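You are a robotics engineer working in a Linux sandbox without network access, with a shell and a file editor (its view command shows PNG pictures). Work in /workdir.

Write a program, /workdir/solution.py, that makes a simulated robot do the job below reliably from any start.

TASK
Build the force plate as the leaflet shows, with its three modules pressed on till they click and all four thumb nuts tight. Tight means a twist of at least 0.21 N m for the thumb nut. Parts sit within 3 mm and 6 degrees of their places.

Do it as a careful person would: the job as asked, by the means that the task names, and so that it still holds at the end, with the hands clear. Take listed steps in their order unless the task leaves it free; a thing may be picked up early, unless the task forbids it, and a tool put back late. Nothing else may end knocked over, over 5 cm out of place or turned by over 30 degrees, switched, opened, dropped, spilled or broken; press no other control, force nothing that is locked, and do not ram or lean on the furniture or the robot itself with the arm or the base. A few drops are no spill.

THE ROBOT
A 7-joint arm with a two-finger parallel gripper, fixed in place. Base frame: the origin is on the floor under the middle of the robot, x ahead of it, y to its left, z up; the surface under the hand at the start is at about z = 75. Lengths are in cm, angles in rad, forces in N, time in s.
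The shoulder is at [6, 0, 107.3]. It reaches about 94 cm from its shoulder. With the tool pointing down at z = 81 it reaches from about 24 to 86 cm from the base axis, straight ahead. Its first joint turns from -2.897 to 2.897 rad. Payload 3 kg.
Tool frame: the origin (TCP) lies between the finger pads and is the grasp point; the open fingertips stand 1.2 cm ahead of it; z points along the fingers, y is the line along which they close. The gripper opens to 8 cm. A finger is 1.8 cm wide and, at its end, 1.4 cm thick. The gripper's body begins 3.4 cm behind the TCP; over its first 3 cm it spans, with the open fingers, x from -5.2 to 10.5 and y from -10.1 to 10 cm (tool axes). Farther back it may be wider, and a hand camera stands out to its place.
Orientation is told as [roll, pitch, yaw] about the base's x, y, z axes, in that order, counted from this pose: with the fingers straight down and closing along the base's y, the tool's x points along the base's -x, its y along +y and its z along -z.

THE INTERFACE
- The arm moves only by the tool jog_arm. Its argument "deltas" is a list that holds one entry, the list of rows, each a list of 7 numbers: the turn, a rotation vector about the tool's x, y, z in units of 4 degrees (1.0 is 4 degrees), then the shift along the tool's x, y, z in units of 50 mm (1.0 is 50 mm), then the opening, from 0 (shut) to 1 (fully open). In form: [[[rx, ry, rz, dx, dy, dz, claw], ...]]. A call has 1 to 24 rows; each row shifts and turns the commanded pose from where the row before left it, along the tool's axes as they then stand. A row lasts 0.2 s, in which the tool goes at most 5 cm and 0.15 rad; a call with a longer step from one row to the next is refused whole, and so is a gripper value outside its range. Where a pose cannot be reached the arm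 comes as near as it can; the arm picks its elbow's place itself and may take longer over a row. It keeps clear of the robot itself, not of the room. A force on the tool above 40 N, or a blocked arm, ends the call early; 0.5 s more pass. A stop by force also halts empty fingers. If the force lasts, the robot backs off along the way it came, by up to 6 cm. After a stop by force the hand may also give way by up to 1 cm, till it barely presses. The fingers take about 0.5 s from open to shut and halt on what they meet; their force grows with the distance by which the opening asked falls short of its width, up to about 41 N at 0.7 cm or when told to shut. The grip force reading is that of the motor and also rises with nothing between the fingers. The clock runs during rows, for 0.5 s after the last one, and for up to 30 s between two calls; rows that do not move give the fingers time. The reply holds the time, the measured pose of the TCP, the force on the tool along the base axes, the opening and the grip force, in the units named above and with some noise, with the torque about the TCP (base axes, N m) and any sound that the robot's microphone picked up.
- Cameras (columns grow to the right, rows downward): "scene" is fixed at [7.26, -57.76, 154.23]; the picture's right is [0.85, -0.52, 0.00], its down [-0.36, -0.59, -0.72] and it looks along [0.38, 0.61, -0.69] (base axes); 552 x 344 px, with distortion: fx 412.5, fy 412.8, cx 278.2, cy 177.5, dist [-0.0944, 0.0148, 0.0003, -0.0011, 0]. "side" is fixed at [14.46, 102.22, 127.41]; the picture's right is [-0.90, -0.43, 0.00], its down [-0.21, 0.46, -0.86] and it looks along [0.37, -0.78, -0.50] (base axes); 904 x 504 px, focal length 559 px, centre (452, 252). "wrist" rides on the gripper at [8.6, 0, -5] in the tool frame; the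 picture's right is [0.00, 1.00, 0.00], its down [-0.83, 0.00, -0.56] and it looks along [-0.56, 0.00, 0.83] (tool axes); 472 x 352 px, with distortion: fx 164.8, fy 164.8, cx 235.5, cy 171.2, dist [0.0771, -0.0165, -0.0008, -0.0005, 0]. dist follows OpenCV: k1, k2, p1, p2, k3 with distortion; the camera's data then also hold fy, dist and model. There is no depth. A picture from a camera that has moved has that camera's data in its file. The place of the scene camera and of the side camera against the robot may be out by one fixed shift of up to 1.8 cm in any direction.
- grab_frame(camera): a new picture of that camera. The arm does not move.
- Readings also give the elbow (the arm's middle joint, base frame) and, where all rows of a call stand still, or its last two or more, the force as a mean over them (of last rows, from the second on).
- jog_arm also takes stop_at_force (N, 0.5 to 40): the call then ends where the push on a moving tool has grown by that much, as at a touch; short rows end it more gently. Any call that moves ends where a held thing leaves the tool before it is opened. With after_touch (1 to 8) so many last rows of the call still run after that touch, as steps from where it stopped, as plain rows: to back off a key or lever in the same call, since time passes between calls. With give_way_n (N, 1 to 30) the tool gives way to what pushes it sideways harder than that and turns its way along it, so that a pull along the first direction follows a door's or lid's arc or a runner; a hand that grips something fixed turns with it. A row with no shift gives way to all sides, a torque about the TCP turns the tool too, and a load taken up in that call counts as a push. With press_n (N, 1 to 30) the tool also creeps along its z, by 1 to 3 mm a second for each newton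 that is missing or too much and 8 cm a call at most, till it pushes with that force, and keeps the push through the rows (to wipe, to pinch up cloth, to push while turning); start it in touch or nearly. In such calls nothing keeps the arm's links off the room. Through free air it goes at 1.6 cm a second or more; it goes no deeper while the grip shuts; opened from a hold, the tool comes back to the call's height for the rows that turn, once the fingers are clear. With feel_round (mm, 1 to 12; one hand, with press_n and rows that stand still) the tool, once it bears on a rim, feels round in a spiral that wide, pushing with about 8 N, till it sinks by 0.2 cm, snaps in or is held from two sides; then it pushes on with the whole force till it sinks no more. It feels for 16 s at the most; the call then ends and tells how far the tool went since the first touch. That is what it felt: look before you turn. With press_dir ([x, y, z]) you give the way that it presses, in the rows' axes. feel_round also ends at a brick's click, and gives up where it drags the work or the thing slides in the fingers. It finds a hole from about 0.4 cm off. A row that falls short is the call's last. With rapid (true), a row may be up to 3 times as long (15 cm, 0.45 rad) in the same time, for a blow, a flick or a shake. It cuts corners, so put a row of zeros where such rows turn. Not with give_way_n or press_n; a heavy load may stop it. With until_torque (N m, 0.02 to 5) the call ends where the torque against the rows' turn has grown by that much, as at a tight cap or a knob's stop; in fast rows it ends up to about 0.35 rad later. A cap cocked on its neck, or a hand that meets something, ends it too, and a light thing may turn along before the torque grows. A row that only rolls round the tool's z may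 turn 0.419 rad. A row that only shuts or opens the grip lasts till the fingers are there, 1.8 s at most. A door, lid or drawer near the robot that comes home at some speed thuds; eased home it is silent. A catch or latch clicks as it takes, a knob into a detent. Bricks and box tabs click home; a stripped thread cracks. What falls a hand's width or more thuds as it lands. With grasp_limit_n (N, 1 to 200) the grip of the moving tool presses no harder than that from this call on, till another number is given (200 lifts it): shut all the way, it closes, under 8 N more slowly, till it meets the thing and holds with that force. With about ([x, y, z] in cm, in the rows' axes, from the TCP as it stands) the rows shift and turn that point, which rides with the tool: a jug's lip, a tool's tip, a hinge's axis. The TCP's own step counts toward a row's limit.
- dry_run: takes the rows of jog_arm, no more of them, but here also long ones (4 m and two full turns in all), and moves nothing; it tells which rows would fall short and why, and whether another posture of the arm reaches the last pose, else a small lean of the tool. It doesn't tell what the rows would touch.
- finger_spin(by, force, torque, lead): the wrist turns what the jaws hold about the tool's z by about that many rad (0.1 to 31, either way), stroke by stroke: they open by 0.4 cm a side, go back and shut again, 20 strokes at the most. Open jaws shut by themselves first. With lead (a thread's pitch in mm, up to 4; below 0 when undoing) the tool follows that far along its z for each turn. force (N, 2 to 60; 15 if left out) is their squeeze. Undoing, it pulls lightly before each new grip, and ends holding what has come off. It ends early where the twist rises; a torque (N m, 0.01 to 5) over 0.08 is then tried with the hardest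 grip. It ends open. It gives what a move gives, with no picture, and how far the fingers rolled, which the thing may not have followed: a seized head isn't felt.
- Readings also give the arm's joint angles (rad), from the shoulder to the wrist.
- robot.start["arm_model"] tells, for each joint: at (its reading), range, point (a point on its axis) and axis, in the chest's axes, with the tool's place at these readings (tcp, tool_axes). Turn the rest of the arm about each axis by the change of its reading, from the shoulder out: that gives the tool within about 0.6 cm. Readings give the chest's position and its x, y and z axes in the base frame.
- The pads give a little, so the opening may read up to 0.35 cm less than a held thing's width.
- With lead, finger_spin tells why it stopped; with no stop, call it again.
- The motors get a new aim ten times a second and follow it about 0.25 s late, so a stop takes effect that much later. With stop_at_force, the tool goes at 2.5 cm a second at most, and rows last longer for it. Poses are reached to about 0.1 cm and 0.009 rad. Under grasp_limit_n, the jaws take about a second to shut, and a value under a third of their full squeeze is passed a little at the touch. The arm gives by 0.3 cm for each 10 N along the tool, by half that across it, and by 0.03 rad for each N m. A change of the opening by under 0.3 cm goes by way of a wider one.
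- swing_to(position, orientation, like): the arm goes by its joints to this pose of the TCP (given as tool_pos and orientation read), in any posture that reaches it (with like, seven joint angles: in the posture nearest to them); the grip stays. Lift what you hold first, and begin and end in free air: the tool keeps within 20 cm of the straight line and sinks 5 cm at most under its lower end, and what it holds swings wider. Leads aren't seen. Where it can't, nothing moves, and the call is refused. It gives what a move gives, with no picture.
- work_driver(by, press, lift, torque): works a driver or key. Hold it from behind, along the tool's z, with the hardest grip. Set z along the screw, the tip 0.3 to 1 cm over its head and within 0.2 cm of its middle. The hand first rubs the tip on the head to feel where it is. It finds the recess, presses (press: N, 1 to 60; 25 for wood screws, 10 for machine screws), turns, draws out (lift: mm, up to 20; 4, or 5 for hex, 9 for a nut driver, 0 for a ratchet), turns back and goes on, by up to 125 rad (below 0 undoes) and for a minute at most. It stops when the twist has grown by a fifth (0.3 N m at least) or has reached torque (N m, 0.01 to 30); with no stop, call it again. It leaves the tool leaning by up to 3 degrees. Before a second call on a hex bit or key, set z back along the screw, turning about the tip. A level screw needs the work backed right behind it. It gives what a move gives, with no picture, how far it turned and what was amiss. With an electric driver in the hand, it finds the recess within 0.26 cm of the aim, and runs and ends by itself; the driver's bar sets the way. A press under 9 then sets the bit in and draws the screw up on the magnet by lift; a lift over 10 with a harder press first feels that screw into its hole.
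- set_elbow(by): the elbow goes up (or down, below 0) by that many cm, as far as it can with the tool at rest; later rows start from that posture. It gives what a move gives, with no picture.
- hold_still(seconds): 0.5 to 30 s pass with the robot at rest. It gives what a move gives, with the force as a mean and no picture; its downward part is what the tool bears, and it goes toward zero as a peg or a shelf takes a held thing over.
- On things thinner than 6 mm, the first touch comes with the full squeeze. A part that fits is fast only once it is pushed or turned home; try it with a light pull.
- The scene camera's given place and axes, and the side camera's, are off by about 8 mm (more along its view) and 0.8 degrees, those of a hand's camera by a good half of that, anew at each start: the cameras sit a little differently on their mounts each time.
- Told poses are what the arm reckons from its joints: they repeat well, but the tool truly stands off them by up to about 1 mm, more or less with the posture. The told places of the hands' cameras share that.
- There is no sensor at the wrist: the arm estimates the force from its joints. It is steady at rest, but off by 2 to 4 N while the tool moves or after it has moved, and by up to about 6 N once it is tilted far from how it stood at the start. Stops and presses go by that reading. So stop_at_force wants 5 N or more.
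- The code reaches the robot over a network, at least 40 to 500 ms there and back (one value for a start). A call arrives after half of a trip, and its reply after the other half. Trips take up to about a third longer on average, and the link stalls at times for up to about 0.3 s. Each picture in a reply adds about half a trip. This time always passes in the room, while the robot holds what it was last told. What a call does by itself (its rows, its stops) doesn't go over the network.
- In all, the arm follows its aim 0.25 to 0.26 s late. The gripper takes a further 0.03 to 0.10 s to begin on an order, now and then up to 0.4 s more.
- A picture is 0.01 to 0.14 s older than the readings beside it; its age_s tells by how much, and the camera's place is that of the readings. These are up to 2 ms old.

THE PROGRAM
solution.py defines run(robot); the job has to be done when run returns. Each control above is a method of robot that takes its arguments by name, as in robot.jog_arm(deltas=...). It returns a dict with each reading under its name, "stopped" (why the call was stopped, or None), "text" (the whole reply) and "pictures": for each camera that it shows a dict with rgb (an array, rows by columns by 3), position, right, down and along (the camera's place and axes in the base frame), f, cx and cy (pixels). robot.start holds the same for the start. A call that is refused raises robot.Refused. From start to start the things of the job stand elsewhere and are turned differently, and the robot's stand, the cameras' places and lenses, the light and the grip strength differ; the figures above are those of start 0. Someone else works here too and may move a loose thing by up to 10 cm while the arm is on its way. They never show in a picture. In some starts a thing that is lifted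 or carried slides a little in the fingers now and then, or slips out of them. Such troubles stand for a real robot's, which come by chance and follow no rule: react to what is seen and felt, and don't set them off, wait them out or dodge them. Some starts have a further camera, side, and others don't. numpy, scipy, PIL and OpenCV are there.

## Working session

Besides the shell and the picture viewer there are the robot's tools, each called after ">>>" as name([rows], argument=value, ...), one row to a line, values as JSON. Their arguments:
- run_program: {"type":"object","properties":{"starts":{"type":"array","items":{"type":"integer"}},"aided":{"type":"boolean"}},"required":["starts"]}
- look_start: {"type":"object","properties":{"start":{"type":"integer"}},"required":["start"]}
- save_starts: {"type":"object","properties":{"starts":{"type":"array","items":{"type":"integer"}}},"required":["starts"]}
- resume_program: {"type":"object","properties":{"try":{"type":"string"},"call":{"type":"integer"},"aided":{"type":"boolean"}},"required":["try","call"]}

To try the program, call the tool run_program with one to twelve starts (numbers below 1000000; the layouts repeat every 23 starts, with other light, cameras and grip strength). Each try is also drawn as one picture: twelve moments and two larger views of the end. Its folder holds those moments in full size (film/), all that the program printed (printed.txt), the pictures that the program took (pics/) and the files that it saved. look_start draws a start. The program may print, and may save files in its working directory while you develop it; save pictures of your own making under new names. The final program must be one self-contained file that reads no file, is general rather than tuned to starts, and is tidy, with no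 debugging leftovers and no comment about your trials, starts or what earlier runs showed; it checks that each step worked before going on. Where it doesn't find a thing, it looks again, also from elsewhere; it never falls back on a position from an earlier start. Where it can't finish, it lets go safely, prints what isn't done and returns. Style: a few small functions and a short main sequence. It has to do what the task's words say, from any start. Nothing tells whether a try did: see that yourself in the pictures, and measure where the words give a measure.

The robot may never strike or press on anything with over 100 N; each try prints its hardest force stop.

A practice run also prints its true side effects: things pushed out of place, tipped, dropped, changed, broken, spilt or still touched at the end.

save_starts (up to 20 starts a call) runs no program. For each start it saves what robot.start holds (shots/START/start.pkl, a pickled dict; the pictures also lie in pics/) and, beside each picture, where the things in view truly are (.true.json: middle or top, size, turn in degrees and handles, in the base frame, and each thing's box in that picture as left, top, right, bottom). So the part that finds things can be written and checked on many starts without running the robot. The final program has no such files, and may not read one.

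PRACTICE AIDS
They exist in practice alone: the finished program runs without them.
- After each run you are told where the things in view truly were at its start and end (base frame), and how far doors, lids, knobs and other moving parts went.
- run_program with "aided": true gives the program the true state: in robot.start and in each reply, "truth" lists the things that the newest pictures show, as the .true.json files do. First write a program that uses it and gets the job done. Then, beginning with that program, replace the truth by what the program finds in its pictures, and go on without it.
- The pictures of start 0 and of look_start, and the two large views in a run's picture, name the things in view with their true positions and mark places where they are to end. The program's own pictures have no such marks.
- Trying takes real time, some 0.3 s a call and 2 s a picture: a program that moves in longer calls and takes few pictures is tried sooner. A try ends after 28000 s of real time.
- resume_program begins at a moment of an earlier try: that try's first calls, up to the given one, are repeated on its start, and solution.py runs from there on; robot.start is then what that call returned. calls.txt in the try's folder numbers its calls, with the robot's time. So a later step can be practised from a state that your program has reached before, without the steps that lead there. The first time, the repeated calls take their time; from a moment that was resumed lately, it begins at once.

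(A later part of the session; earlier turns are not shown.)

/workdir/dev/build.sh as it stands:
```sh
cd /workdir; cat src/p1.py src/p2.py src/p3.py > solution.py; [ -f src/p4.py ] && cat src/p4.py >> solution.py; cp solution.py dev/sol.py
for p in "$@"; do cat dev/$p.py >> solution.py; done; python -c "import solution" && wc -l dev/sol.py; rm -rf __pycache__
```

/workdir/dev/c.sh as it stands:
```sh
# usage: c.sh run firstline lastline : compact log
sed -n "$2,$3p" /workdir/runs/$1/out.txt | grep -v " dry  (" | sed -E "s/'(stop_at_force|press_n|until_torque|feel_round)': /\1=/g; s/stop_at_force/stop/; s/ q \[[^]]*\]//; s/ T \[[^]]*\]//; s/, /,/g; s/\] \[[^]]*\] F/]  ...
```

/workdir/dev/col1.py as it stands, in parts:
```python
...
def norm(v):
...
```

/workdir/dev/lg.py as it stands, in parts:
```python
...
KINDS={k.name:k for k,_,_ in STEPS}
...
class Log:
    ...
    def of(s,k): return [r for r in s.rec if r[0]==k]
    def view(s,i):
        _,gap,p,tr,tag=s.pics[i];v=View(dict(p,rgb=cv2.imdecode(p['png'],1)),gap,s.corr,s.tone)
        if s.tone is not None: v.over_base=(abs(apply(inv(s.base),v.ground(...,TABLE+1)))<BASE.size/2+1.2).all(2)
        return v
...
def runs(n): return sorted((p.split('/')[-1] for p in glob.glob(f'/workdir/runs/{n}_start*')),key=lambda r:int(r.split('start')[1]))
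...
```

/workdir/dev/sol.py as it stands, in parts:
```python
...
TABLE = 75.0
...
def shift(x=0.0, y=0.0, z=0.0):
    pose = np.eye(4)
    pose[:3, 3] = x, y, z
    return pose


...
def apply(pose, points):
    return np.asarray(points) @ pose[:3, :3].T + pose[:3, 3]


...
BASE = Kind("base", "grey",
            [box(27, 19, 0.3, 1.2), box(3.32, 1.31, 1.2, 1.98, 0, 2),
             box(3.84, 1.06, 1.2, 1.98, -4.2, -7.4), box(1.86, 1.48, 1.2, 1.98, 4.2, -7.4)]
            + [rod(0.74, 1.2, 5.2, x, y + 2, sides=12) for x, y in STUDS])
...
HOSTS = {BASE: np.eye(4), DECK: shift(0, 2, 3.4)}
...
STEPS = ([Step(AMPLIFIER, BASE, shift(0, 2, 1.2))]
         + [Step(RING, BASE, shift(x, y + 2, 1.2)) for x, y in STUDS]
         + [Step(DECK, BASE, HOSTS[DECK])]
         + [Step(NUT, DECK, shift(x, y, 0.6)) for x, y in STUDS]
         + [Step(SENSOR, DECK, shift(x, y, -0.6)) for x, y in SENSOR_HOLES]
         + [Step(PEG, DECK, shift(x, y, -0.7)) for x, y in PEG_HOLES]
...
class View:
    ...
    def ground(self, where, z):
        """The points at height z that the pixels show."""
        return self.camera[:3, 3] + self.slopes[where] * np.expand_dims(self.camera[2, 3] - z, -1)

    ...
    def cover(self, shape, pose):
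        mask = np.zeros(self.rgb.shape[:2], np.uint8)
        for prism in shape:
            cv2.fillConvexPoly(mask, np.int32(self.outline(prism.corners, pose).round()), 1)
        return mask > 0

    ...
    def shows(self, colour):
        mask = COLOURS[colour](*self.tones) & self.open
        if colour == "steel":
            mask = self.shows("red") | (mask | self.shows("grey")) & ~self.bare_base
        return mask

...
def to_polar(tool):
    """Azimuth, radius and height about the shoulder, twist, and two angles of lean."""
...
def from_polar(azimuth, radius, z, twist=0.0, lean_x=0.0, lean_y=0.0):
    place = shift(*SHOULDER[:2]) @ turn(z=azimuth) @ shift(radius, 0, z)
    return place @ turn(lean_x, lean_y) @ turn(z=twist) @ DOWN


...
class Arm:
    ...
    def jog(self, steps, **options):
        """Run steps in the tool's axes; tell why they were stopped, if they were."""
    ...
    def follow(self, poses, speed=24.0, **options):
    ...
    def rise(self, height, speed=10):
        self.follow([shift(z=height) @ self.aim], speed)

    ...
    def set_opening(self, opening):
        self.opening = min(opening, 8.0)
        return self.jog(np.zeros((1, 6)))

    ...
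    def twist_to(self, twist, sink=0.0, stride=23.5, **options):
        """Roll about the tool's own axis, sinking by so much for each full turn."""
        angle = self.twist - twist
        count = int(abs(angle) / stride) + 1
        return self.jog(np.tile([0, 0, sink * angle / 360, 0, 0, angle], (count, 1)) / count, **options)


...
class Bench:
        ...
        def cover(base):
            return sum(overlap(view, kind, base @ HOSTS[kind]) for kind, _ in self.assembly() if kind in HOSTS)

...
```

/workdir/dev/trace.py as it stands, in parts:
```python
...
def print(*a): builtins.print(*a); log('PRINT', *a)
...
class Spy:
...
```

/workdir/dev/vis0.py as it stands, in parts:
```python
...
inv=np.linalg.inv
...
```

```bash
cd /workdir; grep -n "press_n" runs/027_start29/out.txt | sed -E "s/, /,/g; s/ q \[[^]]*\]//; s/'stops so far[^}]*//" | cut -c1-250 | head -26; grep -n "until_torque" runs/027_start29/out.txt | grep -oE "'until_torque': [0-9.]+|stopped in row [0-9]" | tr '\n' ' ' | sed -E "s/'until_torque': 0//g; s/ stopped in row /@/g"
```

```text
345: #341 3 {'press_n': 30} 1174.8 [29.53,53.04,81.82] [0.0,0.005,-2.581] F [-3.7,-11.1,29.7] T [-0.22,0.06,0.19] g 1.99 0.5   (1.7s)
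346: #342 3 {'until_torque': 0.3,'press_n': 30} 1176.0 [29.56,53.16,81.87] [0.002,0.0,-2.656] F [0.3,-1.2,1.6] T [0.08,-0.22,0.15] g 1.96 0.1 stopped in row 2: the force on the tool passed its limit at 40 N (the readings are from after the stop)  (2.
349: #345 3 {'press_n': 30} 1179.4 [29.58,53.06,81.83] [0.0,0.004,-2.658] F [-3.7,-11.9,30.2] T [-0.24,0.19,0.4] g 1.96 0.1   (2.0s)
350: #346 3 {'until_torque': 0.34,'press_n': 30} 1180.5 [29.62,53.1,81.82] [0.001,0.0,-2.737] F [0.4,-0.3,1.3] T [0.02,-0.11,0.08] g 1.96 0.2 stopped in row 2: the force on the tool passed its limit at 40 N (the readings are from after the stop)  (2.
353: #349 3 {'press_n': 30} 1184.0 [29.57,53.09,81.81] [0.002,0.004,-2.738] F [-4.9,-15.0,29.3] T [-0.18,-0.08,0.25] g 1.99 0.7   (1.9s)
354: #350 3 {'until_torque': 0.38,'press_n': 30} 1185.1 [29.62,53.23,81.82] [0.0,0.002,-2.775] F [-0.7,-0.3,1.5] T [-0.05,-0.01,0.12] g 1.97 0.5 stopped in row 2: the force on the tool passed its limit at 40 N (the readings are from after the stop)  
357: #353 3 {'press_n': 30} 1188.7 [29.48,53.0,81.83] [0.0,0.003,-2.775] F [-2.0,-11.6,31.1] T [-0.35,0.31,0.13] g 1.96 0.1   (1.9s)
358: #354 3 {'until_torque': 0.42,'press_n': 30} 1189.8 [29.55,53.1,81.84] [-0.002,0.002,-2.845] F [-0.1,-1.3,5.8] T [-0.15,0.1,0.02] g 2.09 0.4 stopped in row 2: the force on the tool passed its limit at 40 N (the readings are from after the stop)  
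361: #357 3 {'press_n': 30} 1193.2 [29.56,53.06,81.82] [0.0,0.002,-2.845] F [-4.8,-13.1,29.7] T [-0.11,0.04,0.11] g 1.97 0.0   (1.9s)
362: #358 3 {'until_torque': 0.46,'press_n': 30} 1194.2 [29.54,53.15,81.83] [0.002,0.0,-2.848] F [0.9,-1.1,2.4] T [0.17,-0.1,0.07] g 2.09 0.1 stopped in row 2: the force on the tool passed its limit at 40 N (the readings are from after the stop)  (1.
365: #361 3 {'press_n': 30} 1197.7 [29.5,53.12,81.82] [0.002,0.002,-2.85] F [-2.5,-9.0,28.3] T [-0.18,0.24,0.25] g 2.14 1.6   (1.9s)
366: #362 3 {'until_torque': 0.5,'press_n': 30} 1199.0 [29.7,53.19,81.82] [0.002,0.0,-3.03] F [0.4,-1.3,1.1] T [0.06,-0.21,0.18] g 2.31 0.1 stopped in row 3: the force on the tool passed its limit at 40 N (the readings are from after the stop)  (2.2s
369: #365 3 {'press_n': 30} 1202.9 [29.52,53.13,81.84] [0.0,0.005,-3.03] F [-3.2,-9.0,30.8] T [-0.33,0.2,0.18] g 2.16 3.5   (1.8s)
370: #366 3 {'until_torque': 0.52,'press_n': 30} 1204.7 [29.87,53.21,81.84] [0.0,0.0,2.905] F [1.1,-0.2,2.5] T [-0.29,0.1,0.07] g 1.97 0.1 stopped in row 3: the force on the tool passed its limit at 40 N (the readings are from after the stop)  (2.9s)
373: #369 3 {'press_n': 30} 1208.2 [29.57,53.18,81.83] [0.002,0.002,2.905] F [-3.8,-8.3,29.3] T [-0.41,0.05,0.12] g 2.16 3.5   (1.8s)
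374: #370 3 {'until_torque': 0.54,'press_n': 30} 1209.3 [29.59,53.23,81.84] [0.002,0.0,2.859] F [0.8,0.2,2.4] T [0.01,-0.1,0.24] g 1.97 0.1 stopped in row 2: the force on the tool passed its limit at 40 N (the readings are from after the stop)  (1.9s
377: #373 3 {'press_n': 30} 1212.7 [29.61,53.19,81.84] [0.002,0.002,2.859] F [-6.5,-10.6,30.0] T [-0.17,-0.12,0.13] g 2.11 2.6   (1.9s)
378: #374 3 {'until_torque': 0.56,'press_n': 30} 1214.1 [30.04,53.12,81.82] [0.0,0.0,2.443] F [7.1,-8.6,28.4] T [-0.53,0.25,0.25] g 2.04 1.3   (2.6s)
381: #377 3 {'press_n': 30} 1217.0 [29.45,53.07,81.84] [-0.002,0.0,2.442] F [0.9,-0.8,1.2] T [0.01,0.02,0.14] g 1.97 0.1 stopped in row 2: the force on the tool passed its limit at 40 N (the readings are from after the stop)  (1.0s)
382: #378 3 {'until_torque': 0.54,'press_n': 30} 1218.6 [29.87,53.05,81.84] [0.0,0.0,2.075] F [-1.2,-2.6,1.7] T [0.21,-0.17,0.05] g 1.97 0.3 stopped in row 3: the force on the tool passed its limit at 40 N (the readings are from after the stop)  (2.2
385: #381 3 {'press_n': 30} 1222.1 [29.59,53.1,81.83] [0.0,-0.002,2.084] F [-4.0,-8.5,29.7] T [-0.32,0.21,0.18] g 2.09 1.8   (1.9s)
386: #382 3 {'until_torque': 0.56,'press_n': 30} 1223.7 [29.87,53.12,81.83] [0.002,0.002,1.688] F [0.8,-0.1,-0.4] T [-0.11,-0.04,0.2] g 1.97 0.0 stopped in row 3: the force on the tool passed its limit at 40 N (the readings are from after the stop)  
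389: #385 3 {'press_n': 30} 1227.2 [29.59,53.02,81.84] [0.002,-0.004,1.688] F [-3.9,-12.6,29.1] T [-0.12,0.11,0.31] g 1.99 0.1   (2.0s)
390: #386 3 {'until_torque': 0.58,'press_n': 30} 1228.5 [29.78,53.08,81.81] [0.0,-0.007,1.274] F [3.3,-8.8,29.3] T [-0.33,0.32,0.29] g 1.97 0.0   (2.5s)
393: #389 3 {'press_n': 30} 1231.8 [29.43,53.02,81.83] [-0.002,-0.002,1.276] F [-3.1,-11.7,30.9] T [-0.21,0.16,0.15] g 1.97 0.0   (2.6s)
394: #390 3 {'until_torque': 0.56,'press_n': 30} 1233.2 [29.53,53.19,81.83] [-0.002,-0.002,0.859] F [-1.2,-8.8,29.6] T [0.11,-0.15,0.34] g 1.97 0.4   (2.6s)
.1 .06@3 .1 .06 .02 .02 .02@3 .04@3 .06 .04 .02@2 .04@3 .06@2 .08 .06@3 .08 .06@3 .08 .06@3 .08 .06@3 .08@3 .1@3 .12 .3 .26 .22@3 .26@2 .3 .26@3 .28 .26@2 .28 .26@3 .28@2 .3 .28@2 .3 .28@3 .3 .28@2 .3 .28 .26@3 .28 .26@2 .28 .26@3 .3 .26 .22@3 .26@2 .3 .26 .24 .22@3 .24 .22@3 .24 .22@3 .24 .22@2 .24@2 .26@2 .28 .26@2 .28 .26@3 .28 .26@3 .28 .26 .3 .26@2 .3 .26@3 .3 .26 .24@2 .26@3 .28 .26 .24@3 .26@2 .28 .26@2 .28 .26@2 .28 .26@3 .28@2 .3 .28@3 .3 .28 .26@3 .3@2 .34@2 .38@2 .42@2 .46@2 .5@3 .52@3 .54@2 .56 .54@3 .56@3 .58 .56 .54 .52 .5@3 .52 .5 .48@2 .5 .48@3 .5@3 .52@3 .54@3 
```

```bash
cd /workdir; grep -n "until_torque.*press_n" runs/027_start29/out.txt | sed -E "s/, /,/g; s/ q \[[^]]*\]//; s/'stops so far[^}]*//" | cut -c1-210 | tail -12
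```

```text
394: #390 3 {'until_torque': 0.56,'press_n': 30} 1233.2 [29.53,53.19,81.83] [-0.002,-0.002,0.859] F [-1.2,-8.8,29.6] T [0.11,-0.15,0.34] g 1.97 0.4   (2.6s)
398: #394 3 {'until_torque': 0.54,'press_n': 30} 1237.9 [29.78,53.33,81.83] [-0.002,-0.007,0.445] F [5.0,-4.9,29.2] T [-0.48,0.01,0.24] g 2.09 2.3   (2.6s)
402: #398 3 {'until_torque': 0.52,'press_n': 30} 1242.9 [29.82,53.23,81.83] [-0.002,-0.002,0.03] F [4.4,-3.5,30.2] T [-0.42,-0.08,0.25] g 2.07 2.5   (3.1s)
411: #407 3 {'until_torque': 0.5,'press_n': 30} 1254.5 [29.59,53.32,81.82] [0.0,0.005,-2.7] F [-0.2,-0.8,4.5] T [-0.14,-0.11,0.18] g 1.97 0.1 stopped in row 3: the force on the tool passed its limit at 40 N (th
415: #411 3 {'until_torque': 0.52,'press_n': 30} 1259.3 [29.8,53.27,81.82] [-0.002,0.005,-3.112] F [3.1,-2.9,30.8] T [-0.55,0.08,0.25] g 2.06 1.9   (2.4s)
419: #415 3 {'until_torque': 0.5,'press_n': 30} 1263.9 [29.86,53.15,81.83] [-0.002,0.002,2.754] F [5.4,-4.0,29.2] T [-0.55,0.08,0.56] g 2.04 1.4   (2.4s)
423: #419 3 {'until_torque': 0.48,'press_n': 30} 1268.6 [29.66,53.2,81.85] [0.0,0.0,2.681] F [2.2,-1.5,2.2] T [0.12,0.19,-0.04] g 1.97 0.1 stopped in row 2: the force on the tool passed its limit at 40 N (the r
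427: #423 3 {'until_torque': 0.5,'press_n': 30} 1273.1 [29.91,53.04,81.83] [0.0,0.0,2.264] F [5.2,-9.4,26.6] T [-0.58,0.2,0.15] g 2.04 1.3   (2.3s)
431: #427 3 {'until_torque': 0.48,'press_n': 30} 1278.2 [29.84,53.1,81.83] [0.0,0.0,1.901] F [-1.0,-0.2,5.1] T [-0.23,-0.08,0.09] g 1.97 0.5 stopped in row 3: the torque grew by the amount asked  (3.1s)
435: #431 3 {'until_torque': 0.5,'press_n': 30} 1283.1 [29.84,53.17,81.85] [0.002,0.002,1.606] F [-0.5,-0.6,0.9] T [-0.08,-0.15,0.11] g 1.97 0.0 stopped in row 3: the force on the tool passed its limit at 40 N 
439: #435 3 {'until_torque': 0.52,'press_n': 30} 1288.0 [29.67,53.22,81.82] [0.0,0.0,1.351] F [-2.0,-3.6,5.0] T [-0.12,-0.16,0.15] g 1.97 0.0 stopped in row 3: the force on the tool passed its limit at 40 N (th
443: #439 3 {'until_torque': 0.54,'press_n': 30} 1292.7 [29.64,53.15,81.83] [0.0,0.002,1.232] F [0.0,-2.4,1.4] T [0.08,-0.01,0.15] g 1.97 0.1 stopped in row 3: the force on the tool passed its limit at 40 N (th
```

```bash
cd /workdir; cat > dev/probe2.py <<'E'

def run(robot):
    robot = Spy(robot); arm = Arm(robot)
    az, rad, z = to_polar(arm.tool)[:3]
    over = lambda tw, h: from_polar(az, rad, 79 + h, tw)
    arm.set_opening(3.8)
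    roll = lambda a, n: np.tile([0, 0, 0, 0, 0, a], (n, 1))
    def stair(name, stride, thr, n=18, rows=3, top=0, force=30):
        out = []
        def reset():
            arm.rise(1.5); arm.set_opening(top); arm.twist_to(170); arm.jog(roll(8, 3))
        reset()
        for i in range(n):
            if arm.twist - rows * stride < -80: reset()
            arm.follow([over(arm.twist, 2.95)], speed=4)
            s = arm.jog(np.r_[roll(0, 2), roll(stride, rows)], until_torque=round(thr, 3), press_n=force)
            arm.rise(1.3)
            out.append('%d%s' % (round(100 * thr), 'F' if 'limit' in str(s) else 'S' if s else 'n'))
            if 'limit' not in str(s): thr = max(.02, thr + (.04 if i < 5 else .02) * (1 if s else -1))
        print(name, *out)
    stair('top 2.0 25N', 8, .3, top=2.0, force=25)
    stair('top 2.0 25N no turn', .03, .1, top=2.0, force=25, n=12)
    stair('top 1.4 25N', 8, .3, top=1.4, force=25)
    stair('top 2.0 20N', 8, .3, top=2.0, force=20)
    arm.rise(4)
E
bash dev/build.sh trace probe2
```

```text
1528 dev/sol.py
```

>>> resume_program(try="025_start29", call=430)

```text
start 29: the program ran to its end; ended at 1031 s after 228 calls; force stops 12, the hardest at 40 N; side effects: none; picture: runs/028_start29/film.png
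truly, at the start (base frame, cm): force plate base middle [38.2, 46.6, 77.6], turned -48.0 degrees; load ring middle [55.6, 16.1, 76.1], turned 161.0 degrees; load ring middle [37.7, 18.3, 76.1], turned 156.0 degrees; load ring middle [61.3, 1.7, 76.1], turned 175.0 degrees; load ring middle [69.3, 10.2, 76.1], turned 159.0 degrees; deck plate middle [24.4, 73.7, 77.6], turned 22.0 degrees; fence peg middle [51.0, 9.3, 76.8], turned -9.0 degrees; fence peg middle [51.9, 51.9, 76.8], turned 174.0 degrees; fence peg middle [79.0, 32.8, 76.8], turned 159.0 degrees; fence peg middle [57.8, 21.5, 76.8], turned 29.0 degrees; vibration sensor middle [92.8, 19.2, 77.1], turned -81.0 degrees; vibration sensor middle [74.3, 33.8, 75.9], turned -53.0 degrees; backing board middle [12.2, 53.9, 75.6], turned 51.0 degrees; pine test piece middle [28.7, 33.0, 77.2], turned -70.0 degrees; amplifier module middle [46.6, 15.2, 75.9], turned 134.0 degrees; battery module middle [37.4, 26.3, 76.5], turned -45.0 degrees
truly, at the end (base frame, cm): force plate base middle [38.2, 46.6, 77.6], turned -48.0 degrees; load ring middle [29.5, 52.9, 77.3], turned -143.0 degrees; load ring middle [49.8, 43.0, 77.3], turned -152.0 degrees; load ring middle [43.6, 37.4, 77.3], turned -150.0 degrees; load ring middle [35.7, 58.7, 77.3], turned -142.0 degrees; deck plate middle [39.6, 48.0, 80.0], turned -48.0 degrees; fence peg middle [51.0, 9.3, 76.8], turned -9.0 degrees; fence peg middle [51.9, 51.9, 76.8], turned 174.0 degrees; fence peg middle [79.0, 32.8, 76.8], turned 159.0 degrees; fence peg middle [57.8, 21.5, 76.8], turned 29.0 degrees; vibration sensor middle [92.8, 19.2, 77.1], turned -81.0 degrees; vibration sensor middle [74.3, 33.8, 75.9], turned -53.0 degrees; backing board middle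 [12.2, 53.9, 75.6], turned 51.0 degrees; pine test piece middle [28.7, 33.0, 77.2], turned -70.0 degrees; amplifier module middle [39.6, 48.0, 77.1], turned 131.0 degrees; battery module middle [37.4, 26.3, 76.5], turned -45.0 degrees
top 2.0 25N 30n 26n 22S 26S 30n 26n 24n 22S 24n 22n 20F 20S 22F 22S 24S 26n 24S 26n
top 2.0 25N no turn 10n 6F 6n 2n 2n 2n 2n 2n 2n 2n 2n 2F
top 1.4 25N 30n 26S 30F 30F 30n 26S 28n 26S 28F 28F 28n 26S 28F 28n 26S 28S 30n 28n
top 2.0 20N 30n 26S 30S 34n 30S 34n 32S 34S 36F 36n 34n 32F 32n 30n 28S 30n 28n 26S
```

```bash
cd /workdir; grep -B1 "until_torque.*press_n" runs/028_start29/out.txt | grep -v "^--" | sed -E "s/, /,/g; s/ q \[[^]]*\]//; s/'stops so far[^}]*//; s/'until_torque': //; s/'press_n': //; s/\] \[[^]]*\] F/] F/; s/: the (force|torque).*/ \1/; s/\([0-9.]+s\)//" | cut -c1-130 | sed -n '1,12p;37,44p;97,112p'
```

```text
 #6 1  744.5 [29.48,53.02,81.95] F [0.7,-1.0,0.1] T [-0.06,-0.03,0.27] g 2.0 0.0   
 #7 5 {0.3,25} 746.3 [30.03,53.09,81.83] F [8.2,-4.5,23.6] T [-0.58,0.24,0.18] g 2.16 2.2   
 #9 1  748.2 [29.56,52.98,81.92] F [2.0,0.4,-0.4] T [-0.14,0.15,0.06] g 2.0 0.2   
 #10 5 {0.26,25} 749.9 [29.81,53.23,81.85] F [3.4,-4.5,24.1] T [-0.57,0.07,0.17] g 2.06 0.7   
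 #12 1  751.8 [29.54,53.04,81.96] F [0.7,-0.3,0.5] T [-0.07,0.03,0.08] g 2.0 0.0   
 #13 5 {0.22,25} 753.5 [29.73,53.16,81.88] F [2.0,-1.8,1.0] T [0.13,0.1,0.03] g 2.0 0.0 stopped in row 5 torque
 #15 2  755.6 [29.58,53.04,81.9] F [2.8,-1.1,1.4] T [-0.01,0.09,0.14] g 2.0 0.1   
 #16 5 {0.26,25} 757.5 [29.89,53.05,81.91] F [-0.2,0.0,0.1] T [-0.22,-0.15,0.17] g 2.0 0.0 stopped in row 4 torque
 #18 2  759.6 [29.56,53.11,81.84] F [1.4,-0.1,-1.2] T [-0.06,0.1,0.18] g 2.0 0.2   
 #19 5 {0.3,25} 761.7 [29.94,53.13,81.85] F [5.2,-10.4,28.5] T [-0.43,0.13,0.38] g 2.04 0.5   
 #21 1  763.6 [29.49,53.02,81.93] F [0.5,-1.0,0.1] T [0.01,-0.11,0.18] g 2.0 0.0   
 #22 5 {0.26,25} 765.8 [29.8,53.12,81.83] F [3.6,-6.9,26.9] T [-0.37,0.21,0.24] g 2.02 0.0   
 #68 2  825.1 [29.53,53.07,81.97] F [1.7,-0.2,1.6] T [0.02,0.02,0.22] g 2.0 0.0   
 #69 5 {0.1,25} 826.8 [29.52,53.06,81.83] F [-3.7,-10.0,25.1] T [-0.13,-0.12,0.14] g 2.03 0.2   
 #71 1  828.7 [29.52,53.03,81.94] F [1.9,-1.2,0.5] T [0.02,0.03,0.17] g 2.0 0.0   
 #72 5 {0.06,25} 829.8 [29.54,53.03,81.82] F [-0.3,-3.2,0.6] T [0.26,-0.19,0.23] g 2.0 0.0 stopped in row 2 force
 #74 2  831.9 [29.51,53.03,81.96] F [1.7,-0.7,0.4] T [0.09,-0.03,0.17] g 2.0 0.1   
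 #75 5 {0.06,25} 833.7 [29.52,53.03,81.84] F [-1.8,-10.5,26.8] T [-0.2,0.13,0.31] g 2.02 0.4   
 #77 1  835.5 [29.51,53.08,81.99] F [2.0,-0.8,1.2] T [-0.03,0.17,0.28] g 2.0 0.1   
 #78 5 {0.02,25} 837.3 [29.48,53.12,81.83] F [-3.1,-8.8,26.0] T [-0.18,-0.05,0.26] g 2.06 1.6   
 #170 2  955.8 [29.53,53.03,81.94] F [0.0,0.4,2.3] T [-0.1,-0.28,0.2] g 2.0 0.1   
 #171 5 {0.3,20} 957.5 [29.94,53.14,81.84] F [8.3,-1.8,17.7] T [-0.45,0.0,0.21] g 2.06 1.5   
 #173 1  959.5 [29.62,53.02,81.94] F [2.1,-1.1,0.1] T [-0.13,-0.07,0.11] g 2.0 0.0   
 #174 5 {0.26,20} 961.3 [29.8,53.04,81.83] F [2.6,-0.1,0.9] T [0.06,-0.02,0.08] g 2.0 0.1 stopped in row 5 torque
 #176 2  963.5 [29.52,53.09,81.93] F [0.0,0.4,2.1] T [-0.16,-0.28,0.14] g 2.0 0.1   
 #177 5 {0.3,20} 966.0 [29.84,53.13,81.86] F [0.0,-0.9,0.0] T [-0.02,-0.2,0.18] g 2.0 0.1 stopped in row 5 torque
 #179 2  968.1 [29.54,53.06,81.86] F [1.3,0.0,0.4] T [-0.08,0.07,0.33] g 2.0 0.0   
 #180 5 {0.34,20} 969.9 [29.9,53.07,81.82] F [4.5,-6.1,18.8] T [-0.43,-0.06,0.16] g 2.02 0.4   
 #182 1  971.8 [29.53,53.02,81.98] F [0.6,0.2,-1.6] T [-0.08,-0.06,0.13] g 2.0 0.0   
 #183 5 {0.3,20} 973.7 [29.71,52.96,81.87] F [0.1,-1.1,0.5] T [-0.18,-0.12,0.28] g 2.0 0.0 stopped in row 5 torque
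 #185 2  975.9 [29.53,53.05,81.86] F [1.9,-1.5,-0.6] T [0.03,0.14,0.38] g 2.0 0.1   
 #186 5 {0.34,20} 977.6 [29.73,53.07,81.83] F [1.3,-6.5,20.2] T [-0.34,-0.06,0.18] g 2.0 0.1   
 #188 1  979.5 [29.55,53.03,81.94] F [-0.2,0.9,1.8] T [-0.26,-0.14,0.14] g 2.0 0.2   
 #189 5 {0.32,20} 981.1 [29.66,53.08,81.82] F [-0.5,-2.3,1.6] T [0.13,-0.15,0.41] g 2.0 0.0 stopped in row 4 torque
 #191 2  983.2 [29.58,53.09,81.91] F [0.3,0.2,1.9] T [-0.11,-0.14,0.2] g 2.0 0.1   
 #192 5 {0.34,20} 984.8 [29.5,53.12,81.88] F [1.7,-1.3,0.1] T [0.01,0.05,0.12] g 2.0 0.0 stopped in row 4 torque
```

```bash
cd /workdir; cat > dev/probe2.py <<'E'

def run(robot):
    robot = Spy(robot); arm = Arm(robot)
    az, rad, z = to_polar(arm.tool)[:3]
    over = lambda tw, h: from_polar(az, rad, 79 + h, tw)
    arm.set_opening(3.8)
    roll = lambda a, n: np.tile([0, 0, 0, 0, 0, a], (n, 1))
    def stair(name, stride, thr, n=18, rows=2, limit=200, flying=0, off=(0, 0), **kw):
        out = []; gs = []
        def reset():
            arm.twist_to(170); arm.follow([over(170, 1.9)], speed=4); arm.jog(roll(8, 2), grasp_limit_n=limit)
        reset()
        for i in range(n):
            if arm.twist - rows * stride < -80: reset()
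            if any(off): arm.follow([over(arm.twist, 1.9) @ shift(*off)], speed=4)
            if flying: arm.set_opening(flying); arm.opening = 0
            else: arm.set_opening(0)
            s = arm.jog(roll(stride, rows), until_torque=round(thr, 3), **kw); gs.append(arm.reading['grip_force'])
            arm.set_opening(3.8)
            out.append('%d%s' % (round(100 * thr), 'F' if 'limit' in str(s) else 'S' if s else 'n'))
            thr = max(.02, thr + (.04 if i < 4 else .015) * (1 if s else -1))
        print(name, np.median(gs), *out)
    stair('23 lim10', 23.5, .16, limit=10)
    stair('23 lim5', 23.5, .1, limit=5)
    stair('23 full', 23.5, .27)
    stair('23 flying', 23.5, .29, rows=3, flying=5.5)
    try: stair('60 rapid', 60, .29, rows=1, rapid=True)
    except robot.Refused as e:
        print(e); stair('25.5 rapid', 25.5, .29, rapid=True)
    arm.rise(4)
E
bash dev/build.sh trace probe2
```

```text
1528 dev/sol.py
```

>>> resume_program(try="025_start29", call=430)

```text
start 29: the program ran to its end; ended at 1188 s after 331 calls; force stops 2, the hardest at 43 N; side effects: none; picture: runs/029_start29/film.png
truly, at the start (base frame, cm): force plate base middle [38.2, 46.6, 77.6], turned -48.0 degrees; load ring middle [55.6, 16.1, 76.1], turned 161.0 degrees; load ring middle [37.7, 18.3, 76.1], turned 156.0 degrees; load ring middle [61.3, 1.7, 76.1], turned 175.0 degrees; load ring middle [69.3, 10.2, 76.1], turned 159.0 degrees; deck plate middle [24.4, 73.7, 77.6], turned 22.0 degrees; fence peg middle [51.0, 9.3, 76.8], turned -9.0 degrees; fence peg middle [51.9, 51.9, 76.8], turned 174.0 degrees; fence peg middle [79.0, 32.8, 76.8], turned 159.0 degrees; fence peg middle [57.8, 21.5, 76.8], turned 29.0 degrees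; vibration sensor middle [92.8, 19.2, 77.1], turned -81.0 degrees; vibration sensor middle [74.3, 33.8, 75.9], turned -53.0 degrees; backing board middle [12.2, 53.9, 75.6], turned 51.0 degrees; pine test piece middle [28.7, 33.0, 77.2], turned -70.0 degrees; amplifier module middle [46.6, 15.2, 75.9], turned 134.0 degrees; battery module middle [37.4, 26.3, 76.5], turned -45.0 degrees
truly, at the end (base frame, cm): force plate base middle [37.7, 47.0, 77.6], turned -48.0 degrees; load ring middle [29.0, 53.4, 77.3], turned -143.0 degrees; load ring middle [49.3, 43.3, 77.3], turned -153.0 degrees; load ring middle [43.0, 37.7, 77.3], turned -151.0 degrees; load ring middle [35.3, 59.0, 77.3], turned -142.0 degrees; deck plate middle [39.2, 48.4, 80.0], turned -48.0 degrees; fence peg middle [51.0, 9.3, 76.8], turned -9.0 degrees; fence peg middle [51.9, 51.9, 76.8], turned 174.0 degrees; fence peg middle [79.0, 32.8, 76.8], turned 159.0 degrees; fence peg middle [57.8, 21.5, 76.8], turned 29.0 degrees; vibration sensor middle [92.8, 19.2, 77.1], turned -81.0 degrees; vibration sensor middle [74.3, 33.8, 75.9], turned -53.0 degrees; backing board middle [12.2, 53.9, 75.6], turned 51.0 degrees; pine test piece middle [28.7, 33.0, 77.2], turned -70.0 degrees; amplifier module middle [39.2, 48.3, 77.1], turned 131.0 degrees; battery module middle [37.4, 26.3, 76.5], turned -45.0 degrees
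23 lim10 9.5 16S 20n 16S 20n 16n 15S 16n 15S 16n 15S 16S 18n 16S 18S 19S 21S 22S 24n
23 lim5 5.3 10S 14n 10n 6S 10S 12S 13S 15S 16S 18n 16n 15S 16n 15S 16S 18S 19n 18S
23 full 20.15 27S 31S 35n 31n 27n 26n 24n 22n 21S 22n 21S 22n 21S 22n 21S 22S 24n 22n
23 flying 19.65 29S 33n 29n 25S 29S 30n 29S 30S 32n 30n 29n 27S 29S 30S 32S 34S 35S 37n
row 1 steps farther than a row can; nothing moved
25.5 rapid 19.55 29S 33S 37n 33S 37n 35S 37S 38n 37n 35n 34n 32S 34S 35S 37n 35n 34n 32n
```

```bash
cd /workdir/dev; cat > t49.py <<'E'
import re,sys,numpy as np
ls=open(f'../runs/{sys.argv[1]}/out.txt').read().split('\n')
T=lambda l:eval(re.search(r' T (\[[^]]*\])',l)[1])[2]
o=[]
for i,l in enumerate(ls):
    if 'until_torque' in l: o.append((T(ls[i-1]),T(l),T(ls[i+1]) if ' T [' in ls[i+1] else np.nan,'stopped' in l))
    if l.startswith('PRINT') and o:
        a=np.array(o);print(l[6:20],' '.join('%d/%d/%d%s'%(100*x,100*y,100*np.nan_to_num(z),'S'*s) for x,y,z,s in o[:14]));n=a[a[:,3]==0];print('   mean n',np.nanmean(n,0).round(2)[:3],'S',np.nanmean(a[a[:,3]==1],0).round(2)[:3]);o=[]
E
python t49.py 026_start29; python t49.py 029_start29;  python t49.py 027_start29|head -2; grep -n "limit at" ../runs/029_start29/out.txt | cut -c1-200
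```

```text
open 8 10S 14n 10/33/10S 33/10/21 10/21/9 21/9/16 9/16/0S 16/0/-1S 0/-1/8S -1/8/2S 8/2/21S 2/21/17S 21/17/13 17/13/14 13/14/7S 15/24/12
   mean n [0.19 0.14 0.14] S [0.08 0.13 0.09]
h1.9 8 25n 21S 10/20/13 4/24/15S 4/17/9S 8/42/23S 30/7/17 17/11/16 7/44/8S 18/10/-1S 5/19/7 11/-4/6S 4/25/7 19/32/23S 19/22/32 27/23/13
   mean n [0.15 0.15 0.15] S [0.1  0.23 0.11]
h1.45 8 25n 21 18/17/16 10/36/20S 24/21/23 3/37/26S 35/10/4S 9/11/15S 16/36/10 31/10/10 3/21/10S 19/19/17 12/24/13S 17/15/22 21/16/20S 27/20/12
   mean n [0.21 0.19 0.15] S [0.1  0.19 0.12]
open 1 10S 14n 9/14/13S 14/13/12 13/12/28S 12/28/17S 28/17/21 17/21/20S 21/20/30 20/30/19 30/19/13 19/13/9 13/9/14 9/14/20 14/20/3S 20/3/14
   mean n [0.17 0.14 0.15] S [0.11 0.16 0.14]
h1.9 1 20n 16S 24/31/8 11/24/21S 25/22/-2S 9/14/10S 10/21/3 1/7/8S 3/20/28S 36/45/30 35/30/18 11/21/23 19/22/25 16/17/19 8/11/4 1/0/15S
   mean n [0.2  0.26 0.15] S [0.17 0.16 0.17]
h1.9 23 25n 21 18/10/8 10/8/1S 4/15/8S 15/21/14 20/27/12S 7/26/11 16/28/14S 8/28/16 23/34/21S 30/0/12 17/26/22S 24/24/14 22/46/17 18/39/23S
   mean n [0.18 0.18 0.12] S [0.13 0.24 0.14]
open 23 10S 14 4/16/17S 16/17/18 17/18/17S 18/17/14 28/2/11 2/11/12S 11/12/7 12/7/11S 7/11/3 1/22/10S 22/10/22 10/22/17 22/17/27 17/27/7S
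   mean n [0.17 0.13 0.15] S [0.08 0.13 0.1 ]
h2.4 8 25S 29n -1/7/0S 5/-1/3 -1/23/2S 7/3/2S 2/13/13S 12/17/-2 2/22/3 12/12/3 5/19/10S 22/5/10 13/15/7S 12/0/5 0/8/4S 6/26/15
   mean n [0.11 0.16 0.1 ] S [0.07 0.15 0.06]
23 lim10 9.5 1 23/32/24S 21/14/17 18/18/16S 17/6/17 18/7/15 21/22/12S 16/14/16 12/28/11S 18/-10/9 9/28/14S 15/27/22S 18/-2/12 9/31/10S 11/2/9S
   mean n [0.19 0.06 0.12] S [0.12 0.22 0.12]
23 lim5 5.3 10 7/24/21S 23/18/19 20/19/24 23/20/16S 14/1/-4S -2/10/5S 2/16/15S 11/11/6S 6/8/4S 4/7/7 16/7/2 3/14/11S 12/12/10 17/1/0S
   mean n [0.16 0.14 0.13] S [0.1  0.13 0.11]
23 full 20.15  10/21/18S 20/8/14S 22/28/17 13/28/27 34/9/19 26/43/22 20/28/13 23/11/17 7/36/11S 23/21/26 9/10/10S 4/-10/7 4/24/19S 26/3/7
   mean n [0.21 0.18 0.17] S [0.11 0.19 0.14]
23 flying 19.6 4/30/25S 24/20/15 16/23/1 11/31/18S 18/39/28S 31/14/8 9/34/16S 15/35/15S 19/18/21 16/19/18 20/3/11 14/42/14S 15/24/7S 10/27/11S
   mean n [0.21 0.18 0.13] S [0.12 0.28 0.16]
25.5 rapid 19. -3/17/14S 9/22/22S 24/5/2 -13/27/7S 15/12/13 12/23/20S 1/27/18S 26/9/14 7/35/28 41/36/17 13/50/10 20/28/15S 15/17/13S -3/62/21S
   mean n [0.17 0.19 0.14] S [0.05 0.28 0.16]
control 8 10n  36/7/11 10/11/20S 18/18/14 17/17/17 21/14/21 21/9/10 11/2/1S 1/12/13S 14/15/9 10/9/8 24/6/1S 2/5/5S -1/16/9S 10/10/20
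   mean n [0.17 0.13 0.13] S [0.09 0.11 0.11]
322: #317 1  1166.1 [29.87, 49.16, 80.53] [-0.044, 0.023, 0.035] F [0.2, -2.0, 1.9] T [-0.04, -0.07, 0.01] g 2.62 0.1 q [-0.0, 2.2, 0.0, 0.5, 1.1] stopped in row 1: the force on the tool passed its li
324: #319 5  1170.5 [29.58, 50.13, 80.43] [0.012, -0.049, -2.168] F [0.0, -4.1, -0.7] T [-0.01, 0.0, 0.27] g 3.44 0.1 q [0.7, 2.1, -0.7, 0.7, -2.5] stopped in row 4: the force on the tool passed its l
```

```bash
cd /workdir/dev; cat > t50.py <<'E'
import re,sys,numpy as np
from scipy.optimize import minimize
from scipy.stats import norm
T=lambda l:eval(re.search(r' T (\[[^]]*\])',l)[1])[2]
D=[];names=[]
for run in ('026_start29','027_start29','029_start29'):
    ls=open(f'../runs/{run}/out.txt').read().split('\n');o=[]
    for i,l in enumerate(ls):
        if 'until_torque' in l and 'press_n' not in l: o.append((T(ls[i-1]),float(re.search(r"until_torque': ([0-9.]+)",l)[1]),'stopped' in l,len(names)))
        if l.startswith('PRINT') and o: D+=o;o=[];names.append(l[6:18])
D=np.array(D,float);c=np.int32(D[:,3])
def nll(x):
    z=(x[2:][c]-D[:,1]-x[0]*(D[:,0]-.13))/x[1];return -norm.logcdf(z*(2*D[:,2]-1)).sum()
r=minimize(nll,np.r_[.5,.04,[.2]*len(names)]);print(r.x[:2])
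for n,v,s in zip(names,r.x[2:],np.sqrt(np.diag(r.hess_inv))[2:]):print(n,'%.3f +- %.3f'%(v,s))
E
python t50.py; sed -n 316,325p ../runs/029_start29/out.txt | cut -c1-190
```

```text
[0.49298802 0.06607268]
open 8 10S 1 0.102 +- 0.021
h1.9 8 25n 2 0.289 +- 0.023
h1.45 8 25n  0.287 +- 0.021
open 1 10S 1 0.068 +- 0.022
h1.9 1 20n 1 0.281 +- 0.019
h1.9 23 25n  0.292 +- 0.018
open 23 10S  0.060 +- 0.019
h2.4 8 25S 2 0.290 +- 0.022
control 8 10 0.061 +- 0.017
h2.4 8 30n 2 0.289 +- 0.019
h2.6 8 30n 2 0.254 +- 0.019
h2.15 8 30n  0.274 +- 0.018
23 lim10 9.5 0.204 +- 0.023
23 lim5 5.3  0.172 +- 0.034
23 full 20.1 0.244 +- 0.021
23 flying 19 0.339 +- 0.022
25.5 rapid 1 0.326 +- 0.023
 #311 1  1153.5 [30.33, 50.59, 80.48] [0.01, 0.037, 1.438] F [2.6, -3.9, 0.8] T [-0.17, 0.21, 0.13] g 3.77 0.1 q [0.2, 2.1, -0.2, 0.6, -0.2]   (1.9s)
 #312 1  1154.6 [30.29, 50.57, 80.47] [0.01, 0.037, 1.438] F [-2.2, -2.2, 0.1] T [-0.16, -0.03, -0.03] g 0.0 16.0 q [0.2, 2.1, -0.2, 0.6, -0.2]   (1.4s)
 #313 2 {'until_torque': 0.355, 'rapid': True} 1155.9 [29.71, 50.16, 80.49] [-0.011, 0.04, 0.893] F [-2.4, -0.4, 1.6] T [-0.2, -0.02, 0.62] g 0.0 15.6 q [0.1, 2.2, -0.1, 0.5, 0.3] stopped in
 #314 1  1162.5 [30.5, 49.36, 80.4] [-0.014, 0.044, 0.925] F [14.1, -18.6, 0.5] T [-0.17, 0.09, 0.21] g 3.28 0.0 q [0.1, 2.2, -0.1, 0.5, 0.3]   (7.4s)
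 #315 1  1163.7 [29.76, 50.11, 80.53] [-0.009, 0.037, 0.934] F [0.8, -1.1, -0.4] T [0.01, -0.07, 0.03] g 0.0 15.7 q [0.1, 2.2, -0.1, 0.5, 0.3]   (1.4s)
 #316 2 {'until_torque': 0.37, 'rapid': True} 1164.8 [29.73, 50.28, 80.43] [-0.037, 0.025, 0.026] F [1.0, -1.5, 0.6] T [-0.02, 0.04, 0.27] g 0.0 16.0 q [-0.0, 2.2, 0.0, 0.5, 1.1]   (1.2s)
 #317 1  1166.1 [29.87, 49.16, 80.53] [-0.044, 0.023, 0.035] F [0.2, -2.0, 1.9] T [-0.04, -0.07, 0.01] g 2.62 0.1 q [-0.0, 2.2, 0.0, 0.5, 1.1] stopped in row 1: the force on the tool passed 
 #318 10  1169.0 [29.84, 49.2, 80.48] [0.01, -0.052, -2.19] F [0.9, -0.7, 0.0] T [0.05, 0.03, 0.05] g 3.79 0.0 q [0.7, 2.1, -0.7, 0.7, -2.5]   (2.9s)
 #319 5  1170.5 [29.58, 50.13, 80.43] [0.012, -0.049, -2.168] F [0.0, -4.1, -0.7] T [-0.01, 0.0, 0.27] g 3.44 0.1 q [0.7, 2.1, -0.7, 0.7, -2.5] stopped in row 4: the force on the tool passed
 #320 2 {'grasp_limit_n': 200} 1171.7 [29.04, 49.84, 80.41] [0.019, -0.044, -2.431] F [-12.2, -16.7, 5.5] T [0.5, 0.11, 0.43] g 3.72 0.2 q [0.7, 2.1, -0.6, 0.6, -2.3]   (1.5s)
```

```bash
cd /workdir; cat > dev/probe2.py <<'E'

def run(robot):
    robot = Spy(robot); arm = Arm(robot)
    az, rad, z = to_polar(arm.tool)[:3]
    over = lambda tw, h=1.9: from_polar(az, rad, 79 + h, tw)
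    roll = lambda a, n: np.tile([0, 0, 0, 0, 0, a], (n, 1))
    C = {'ctl': [3.8, 3.3, .07], 'shut': [0, 0, .28], 'f3.8': [3.8, 0, .3], 'f4.6': [4.6, 0, .32], 'f5.4': [5.4, 0, .33]}
    arm.set_opening(3.8); res = {k: [] for k in C}
    for i in range(30):
        for k, c in C.items():
            if arm.twist < -10: arm.twist_to(170)
            arm.opening = max(c[0], 3.8)
            arm.follow([over(arm.twist)], speed=4)
            if not c[0]: arm.set_opening(0)
            arm.opening = c[1]; t0 = arm.reading['torque'][2]
            s = arm.jog(roll(23.5, 3), until_torque=round(max(.02, c[2] - .5 * (t0 - .13)), 3))
            res[k].append(c[2]); c[2] += (.025 if i < 6 else .012) * (1 if s else -1)
            arm.set_opening(3.8)
    for k in C: print(k, np.mean(res[k][5:]).round(3), np.int32(100 * np.array(res[k])).tolist())
    arm.rise(4)
E
bash dev/build.sh trace probe2
```

```text
1528 dev/sol.py
```

>>> resume_program(try="025_start29", call=430)

```text
start 29: the program ran to its end; ended at 1455 s after 520 calls; force stops 1, the hardest at 40 N; side effects: none; picture: runs/030_start29/film.png
truly, at the start (base frame, cm): force plate base middle [38.2, 46.6, 77.6], turned -48.0 degrees; load ring middle [55.6, 16.1, 76.1], turned 161.0 degrees; load ring middle [37.7, 18.3, 76.1], turned 156.0 degrees; load ring middle [61.3, 1.7, 76.1], turned 175.0 degrees; load ring middle [69.3, 10.2, 76.1], turned 159.0 degrees; deck plate middle [24.4, 73.7, 77.6], turned 22.0 degrees; fence peg middle [51.0, 9.3, 76.8], turned -9.0 degrees; fence peg middle [51.9, 51.9, 76.8], turned 174.0 degrees; fence peg middle [79.0, 32.8, 76.8], turned 159.0 degrees; fence peg middle [57.8, 21.5, 76.8], turned 29.0 degrees; vibration sensor middle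 [92.8, 19.2, 77.1], turned -81.0 degrees; vibration sensor middle [74.3, 33.8, 75.9], turned -53.0 degrees; backing board middle [12.2, 53.9, 75.6], turned 51.0 degrees; pine test piece middle [28.7, 33.0, 77.2], turned -70.0 degrees; amplifier module middle [46.6, 15.2, 75.9], turned 134.0 degrees; battery module middle [37.4, 26.3, 76.5], turned -45.0 degrees
truly, at the end (base frame, cm): force plate base middle [37.7, 46.8, 77.6], turned -48.0 degrees; load ring middle [29.1, 53.1, 77.3], turned -143.0 degrees; load ring middle [49.3, 43.2, 77.3], turned -152.0 degrees; load ring middle [43.2, 37.6, 77.3], turned -150.0 degrees; load ring middle [35.3, 58.8, 77.3], turned -142.0 degrees; deck plate middle [39.2, 48.2, 80.0], turned -48.0 degrees; fence peg middle [51.0, 9.3, 76.8], turned -9.0 degrees; fence peg middle [51.9, 51.9, 76.8], turned 174.0 degrees; fence peg middle [79.0, 32.8, 76.8], turned 159.0 degrees; fence peg middle [57.8, 21.5, 76.8], turned 29.0 degrees; vibration sensor middle [92.8, 19.2, 77.1], turned -81.0 degrees; vibration sensor middle [74.3, 33.8, 75.9], turned -53.0 degrees; backing board middle [12.2, 53.9, 75.6], turned 51.0 degrees; pine test piece middle [28.7, 33.0, 77.2], turned -70.0 degrees; amplifier module middle [39.2, 48.2, 77.1], turned 131.0 degrees; battery module middle [37.4, 26.3, 76.5], turned -45.0 degrees
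ctl 0.121 [7, 9, 7, 9, 12, 9, 12, 10, 12, 13, 12, 10, 12, 13, 12, 13, 12, 13, 12, 10, 9, 10, 12, 13, 12, 13, 14, 13, 12, 13]
shut 0.309 [28, 25, 28, 30, 33, 30, 33, 34, 33, 31, 30, 29, 30, 29, 30, 31, 33, 31, 30, 29, 30, 29, 28, 29, 30, 31, 30, 29, 30, 31]
f3.8 0.302 [30, 27, 30, 27, 30, 32, 30, 28, 30, 28, 30, 28, 27, 28, 30, 31, 30, 31, 32, 31, 32, 31, 30, 31, 30, 28, 30, 28, 30, 31]
f4.6 0.326 [32, 29, 26, 29, 26, 29, 32, 33, 34, 35, 36, 38, 36, 35, 34, 33, 32, 30, 29, 30, 32, 30, 32, 30, 32, 30, 32, 30, 29, 30]
f5.4 0.299 [33, 30, 33, 30, 33, 30, 27, 29, 30, 31, 30, 31, 30, 29, 27, 29, 30, 31, 30, 29, 30, 29, 27, 29, 27, 29, 30, 31, 30, 31]
```

```bash
cd /workdir/dev; export OMP_NUM_THREADS=1; cat > t51.py <<'E'
from lg import *
from multiprocessing import Pool
def job(run):
    L=Log(run);txt=[l.split() for l in open(f'../runs/{run}/out.txt') if l.startswith('PROUD')];out=[]
    for (_,i,n,base),t in zip(L.of('proud'),txt):
        h=float([w for w in t if re.match(r'^-?[0-9i]',w)][0]);st=STEPS[n];k=st.kind;v=L.view(i)
        pose=base@HOSTS[st.host]@st.seat@shift(z=h if h<9 else 0)
        v.over_base=(abs(apply(inv(base),v.ground(...,TABLE+1)))<BASE.size/2+1.2).all(2)
        m=v.cover(k.shape[:1],pose)&v.open
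        out.append((run,i,k.name,h,v.shows(k.colour)[m].sum()/(m.sum()+1)))
    return out
R=sum(Pool(2).map(job,runs('023')+runs('025')),[])
for n in KINDS:
    a=sorted((r for r in R if r[2]==n and r[3]<9),key=lambda r:r[4]);b=sorted((r for r in R if r[2]==n and r[3]>9),key=lambda r:-r[4])
    f=lambda a:' '.join('%s/%d:%.2f'%(r[0][1:3]+r[0][9:],r[1],r[4]) for r in a[:6])
    print(n,len(a),'med %.2f'%a[len(a)//2][4],f(a),'| INF',len(b),f(b))
E
python t51.py
```

```text
amplifier module 27 med 0.89 2363/26:0.66 2529/27:0.77 2351/22:0.80 2370/25:0.80 2578/41:0.82 2575/27:0.83 | INF 4 2531/41:0.14 2578/26:0.01 2576/23:0.00 2579/26:0.00
load ring 96 med 0.81 2576/35:0.45 2575/55:0.58 2581/34:0.62 2353/35:0.62 2353/31:0.63 2358/34:0.67 | INF 3 2373/41:0.13 2575/63:0.10 2576/39:0.09
deck plate 23 med 0.96 2363/64:0.95 2529/88:0.95 2351/43:0.95 2352/46:0.96 2353/44:0.96 2578/101:0.96 | INF 0 
thumb nut 189 med 0.66 2372/56:0.50 2372/62:0.50 2372/59:0.52 2372/55:0.54 2361/54:0.55 2579/76:0.56 | INF 5 2579/101:0.10 2575/89:0.04 2574/75:0.00 2576/142:0.00 2578/167:0.00
vibration sensor 47 med 0.79 2578/205:0.50 2578/190:0.56 2581/100:0.58 2352/78:0.63 2580/134:0.66 2579/177:0.68 | INF 4 2529/152:0.21 2574/141:0.00 2579/139:0.00 2579/162:0.00
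fence peg 99 med 0.48 2352/90:0.33 2577/248:0.33 2373/283:0.33 2362/90:0.36 2353/86:0.36 2351/106:0.36 | INF 3 2529/195:0.00 2577/239:0.00 2581/147:0.00
backing board 23 med 0.86 2579/238:0.64 2578/294:0.74 2352/104:0.75 2370/159:0.76 2362/94:0.76 2361/100:0.76 | INF 3 2579/247:0.65 2574/302:0.60 2575/196:0.00
pine test piece 23 med 0.91 2576/372:0.71 2373/299:0.89 2580/191:0.89 2575/222:0.89 2361/104:0.90 2577/264:0.90 | INF 2 2579/259:0.77 2576/364:0.74
battery module 34 med 0.87 2529/225:0.00 2575/227:0.00 2575/228:0.00 2575/229:0.00 2579/274:0.00 2583/154:0.80 | INF 1 2576/377:0.00
radio module 26 med 0.55 2578/306:0.39 2372/249:0.42 2353/113:0.43 2531/221:0.48 2579/317:0.51 2351/131:0.51 | INF 1 2531/204:0.00
```

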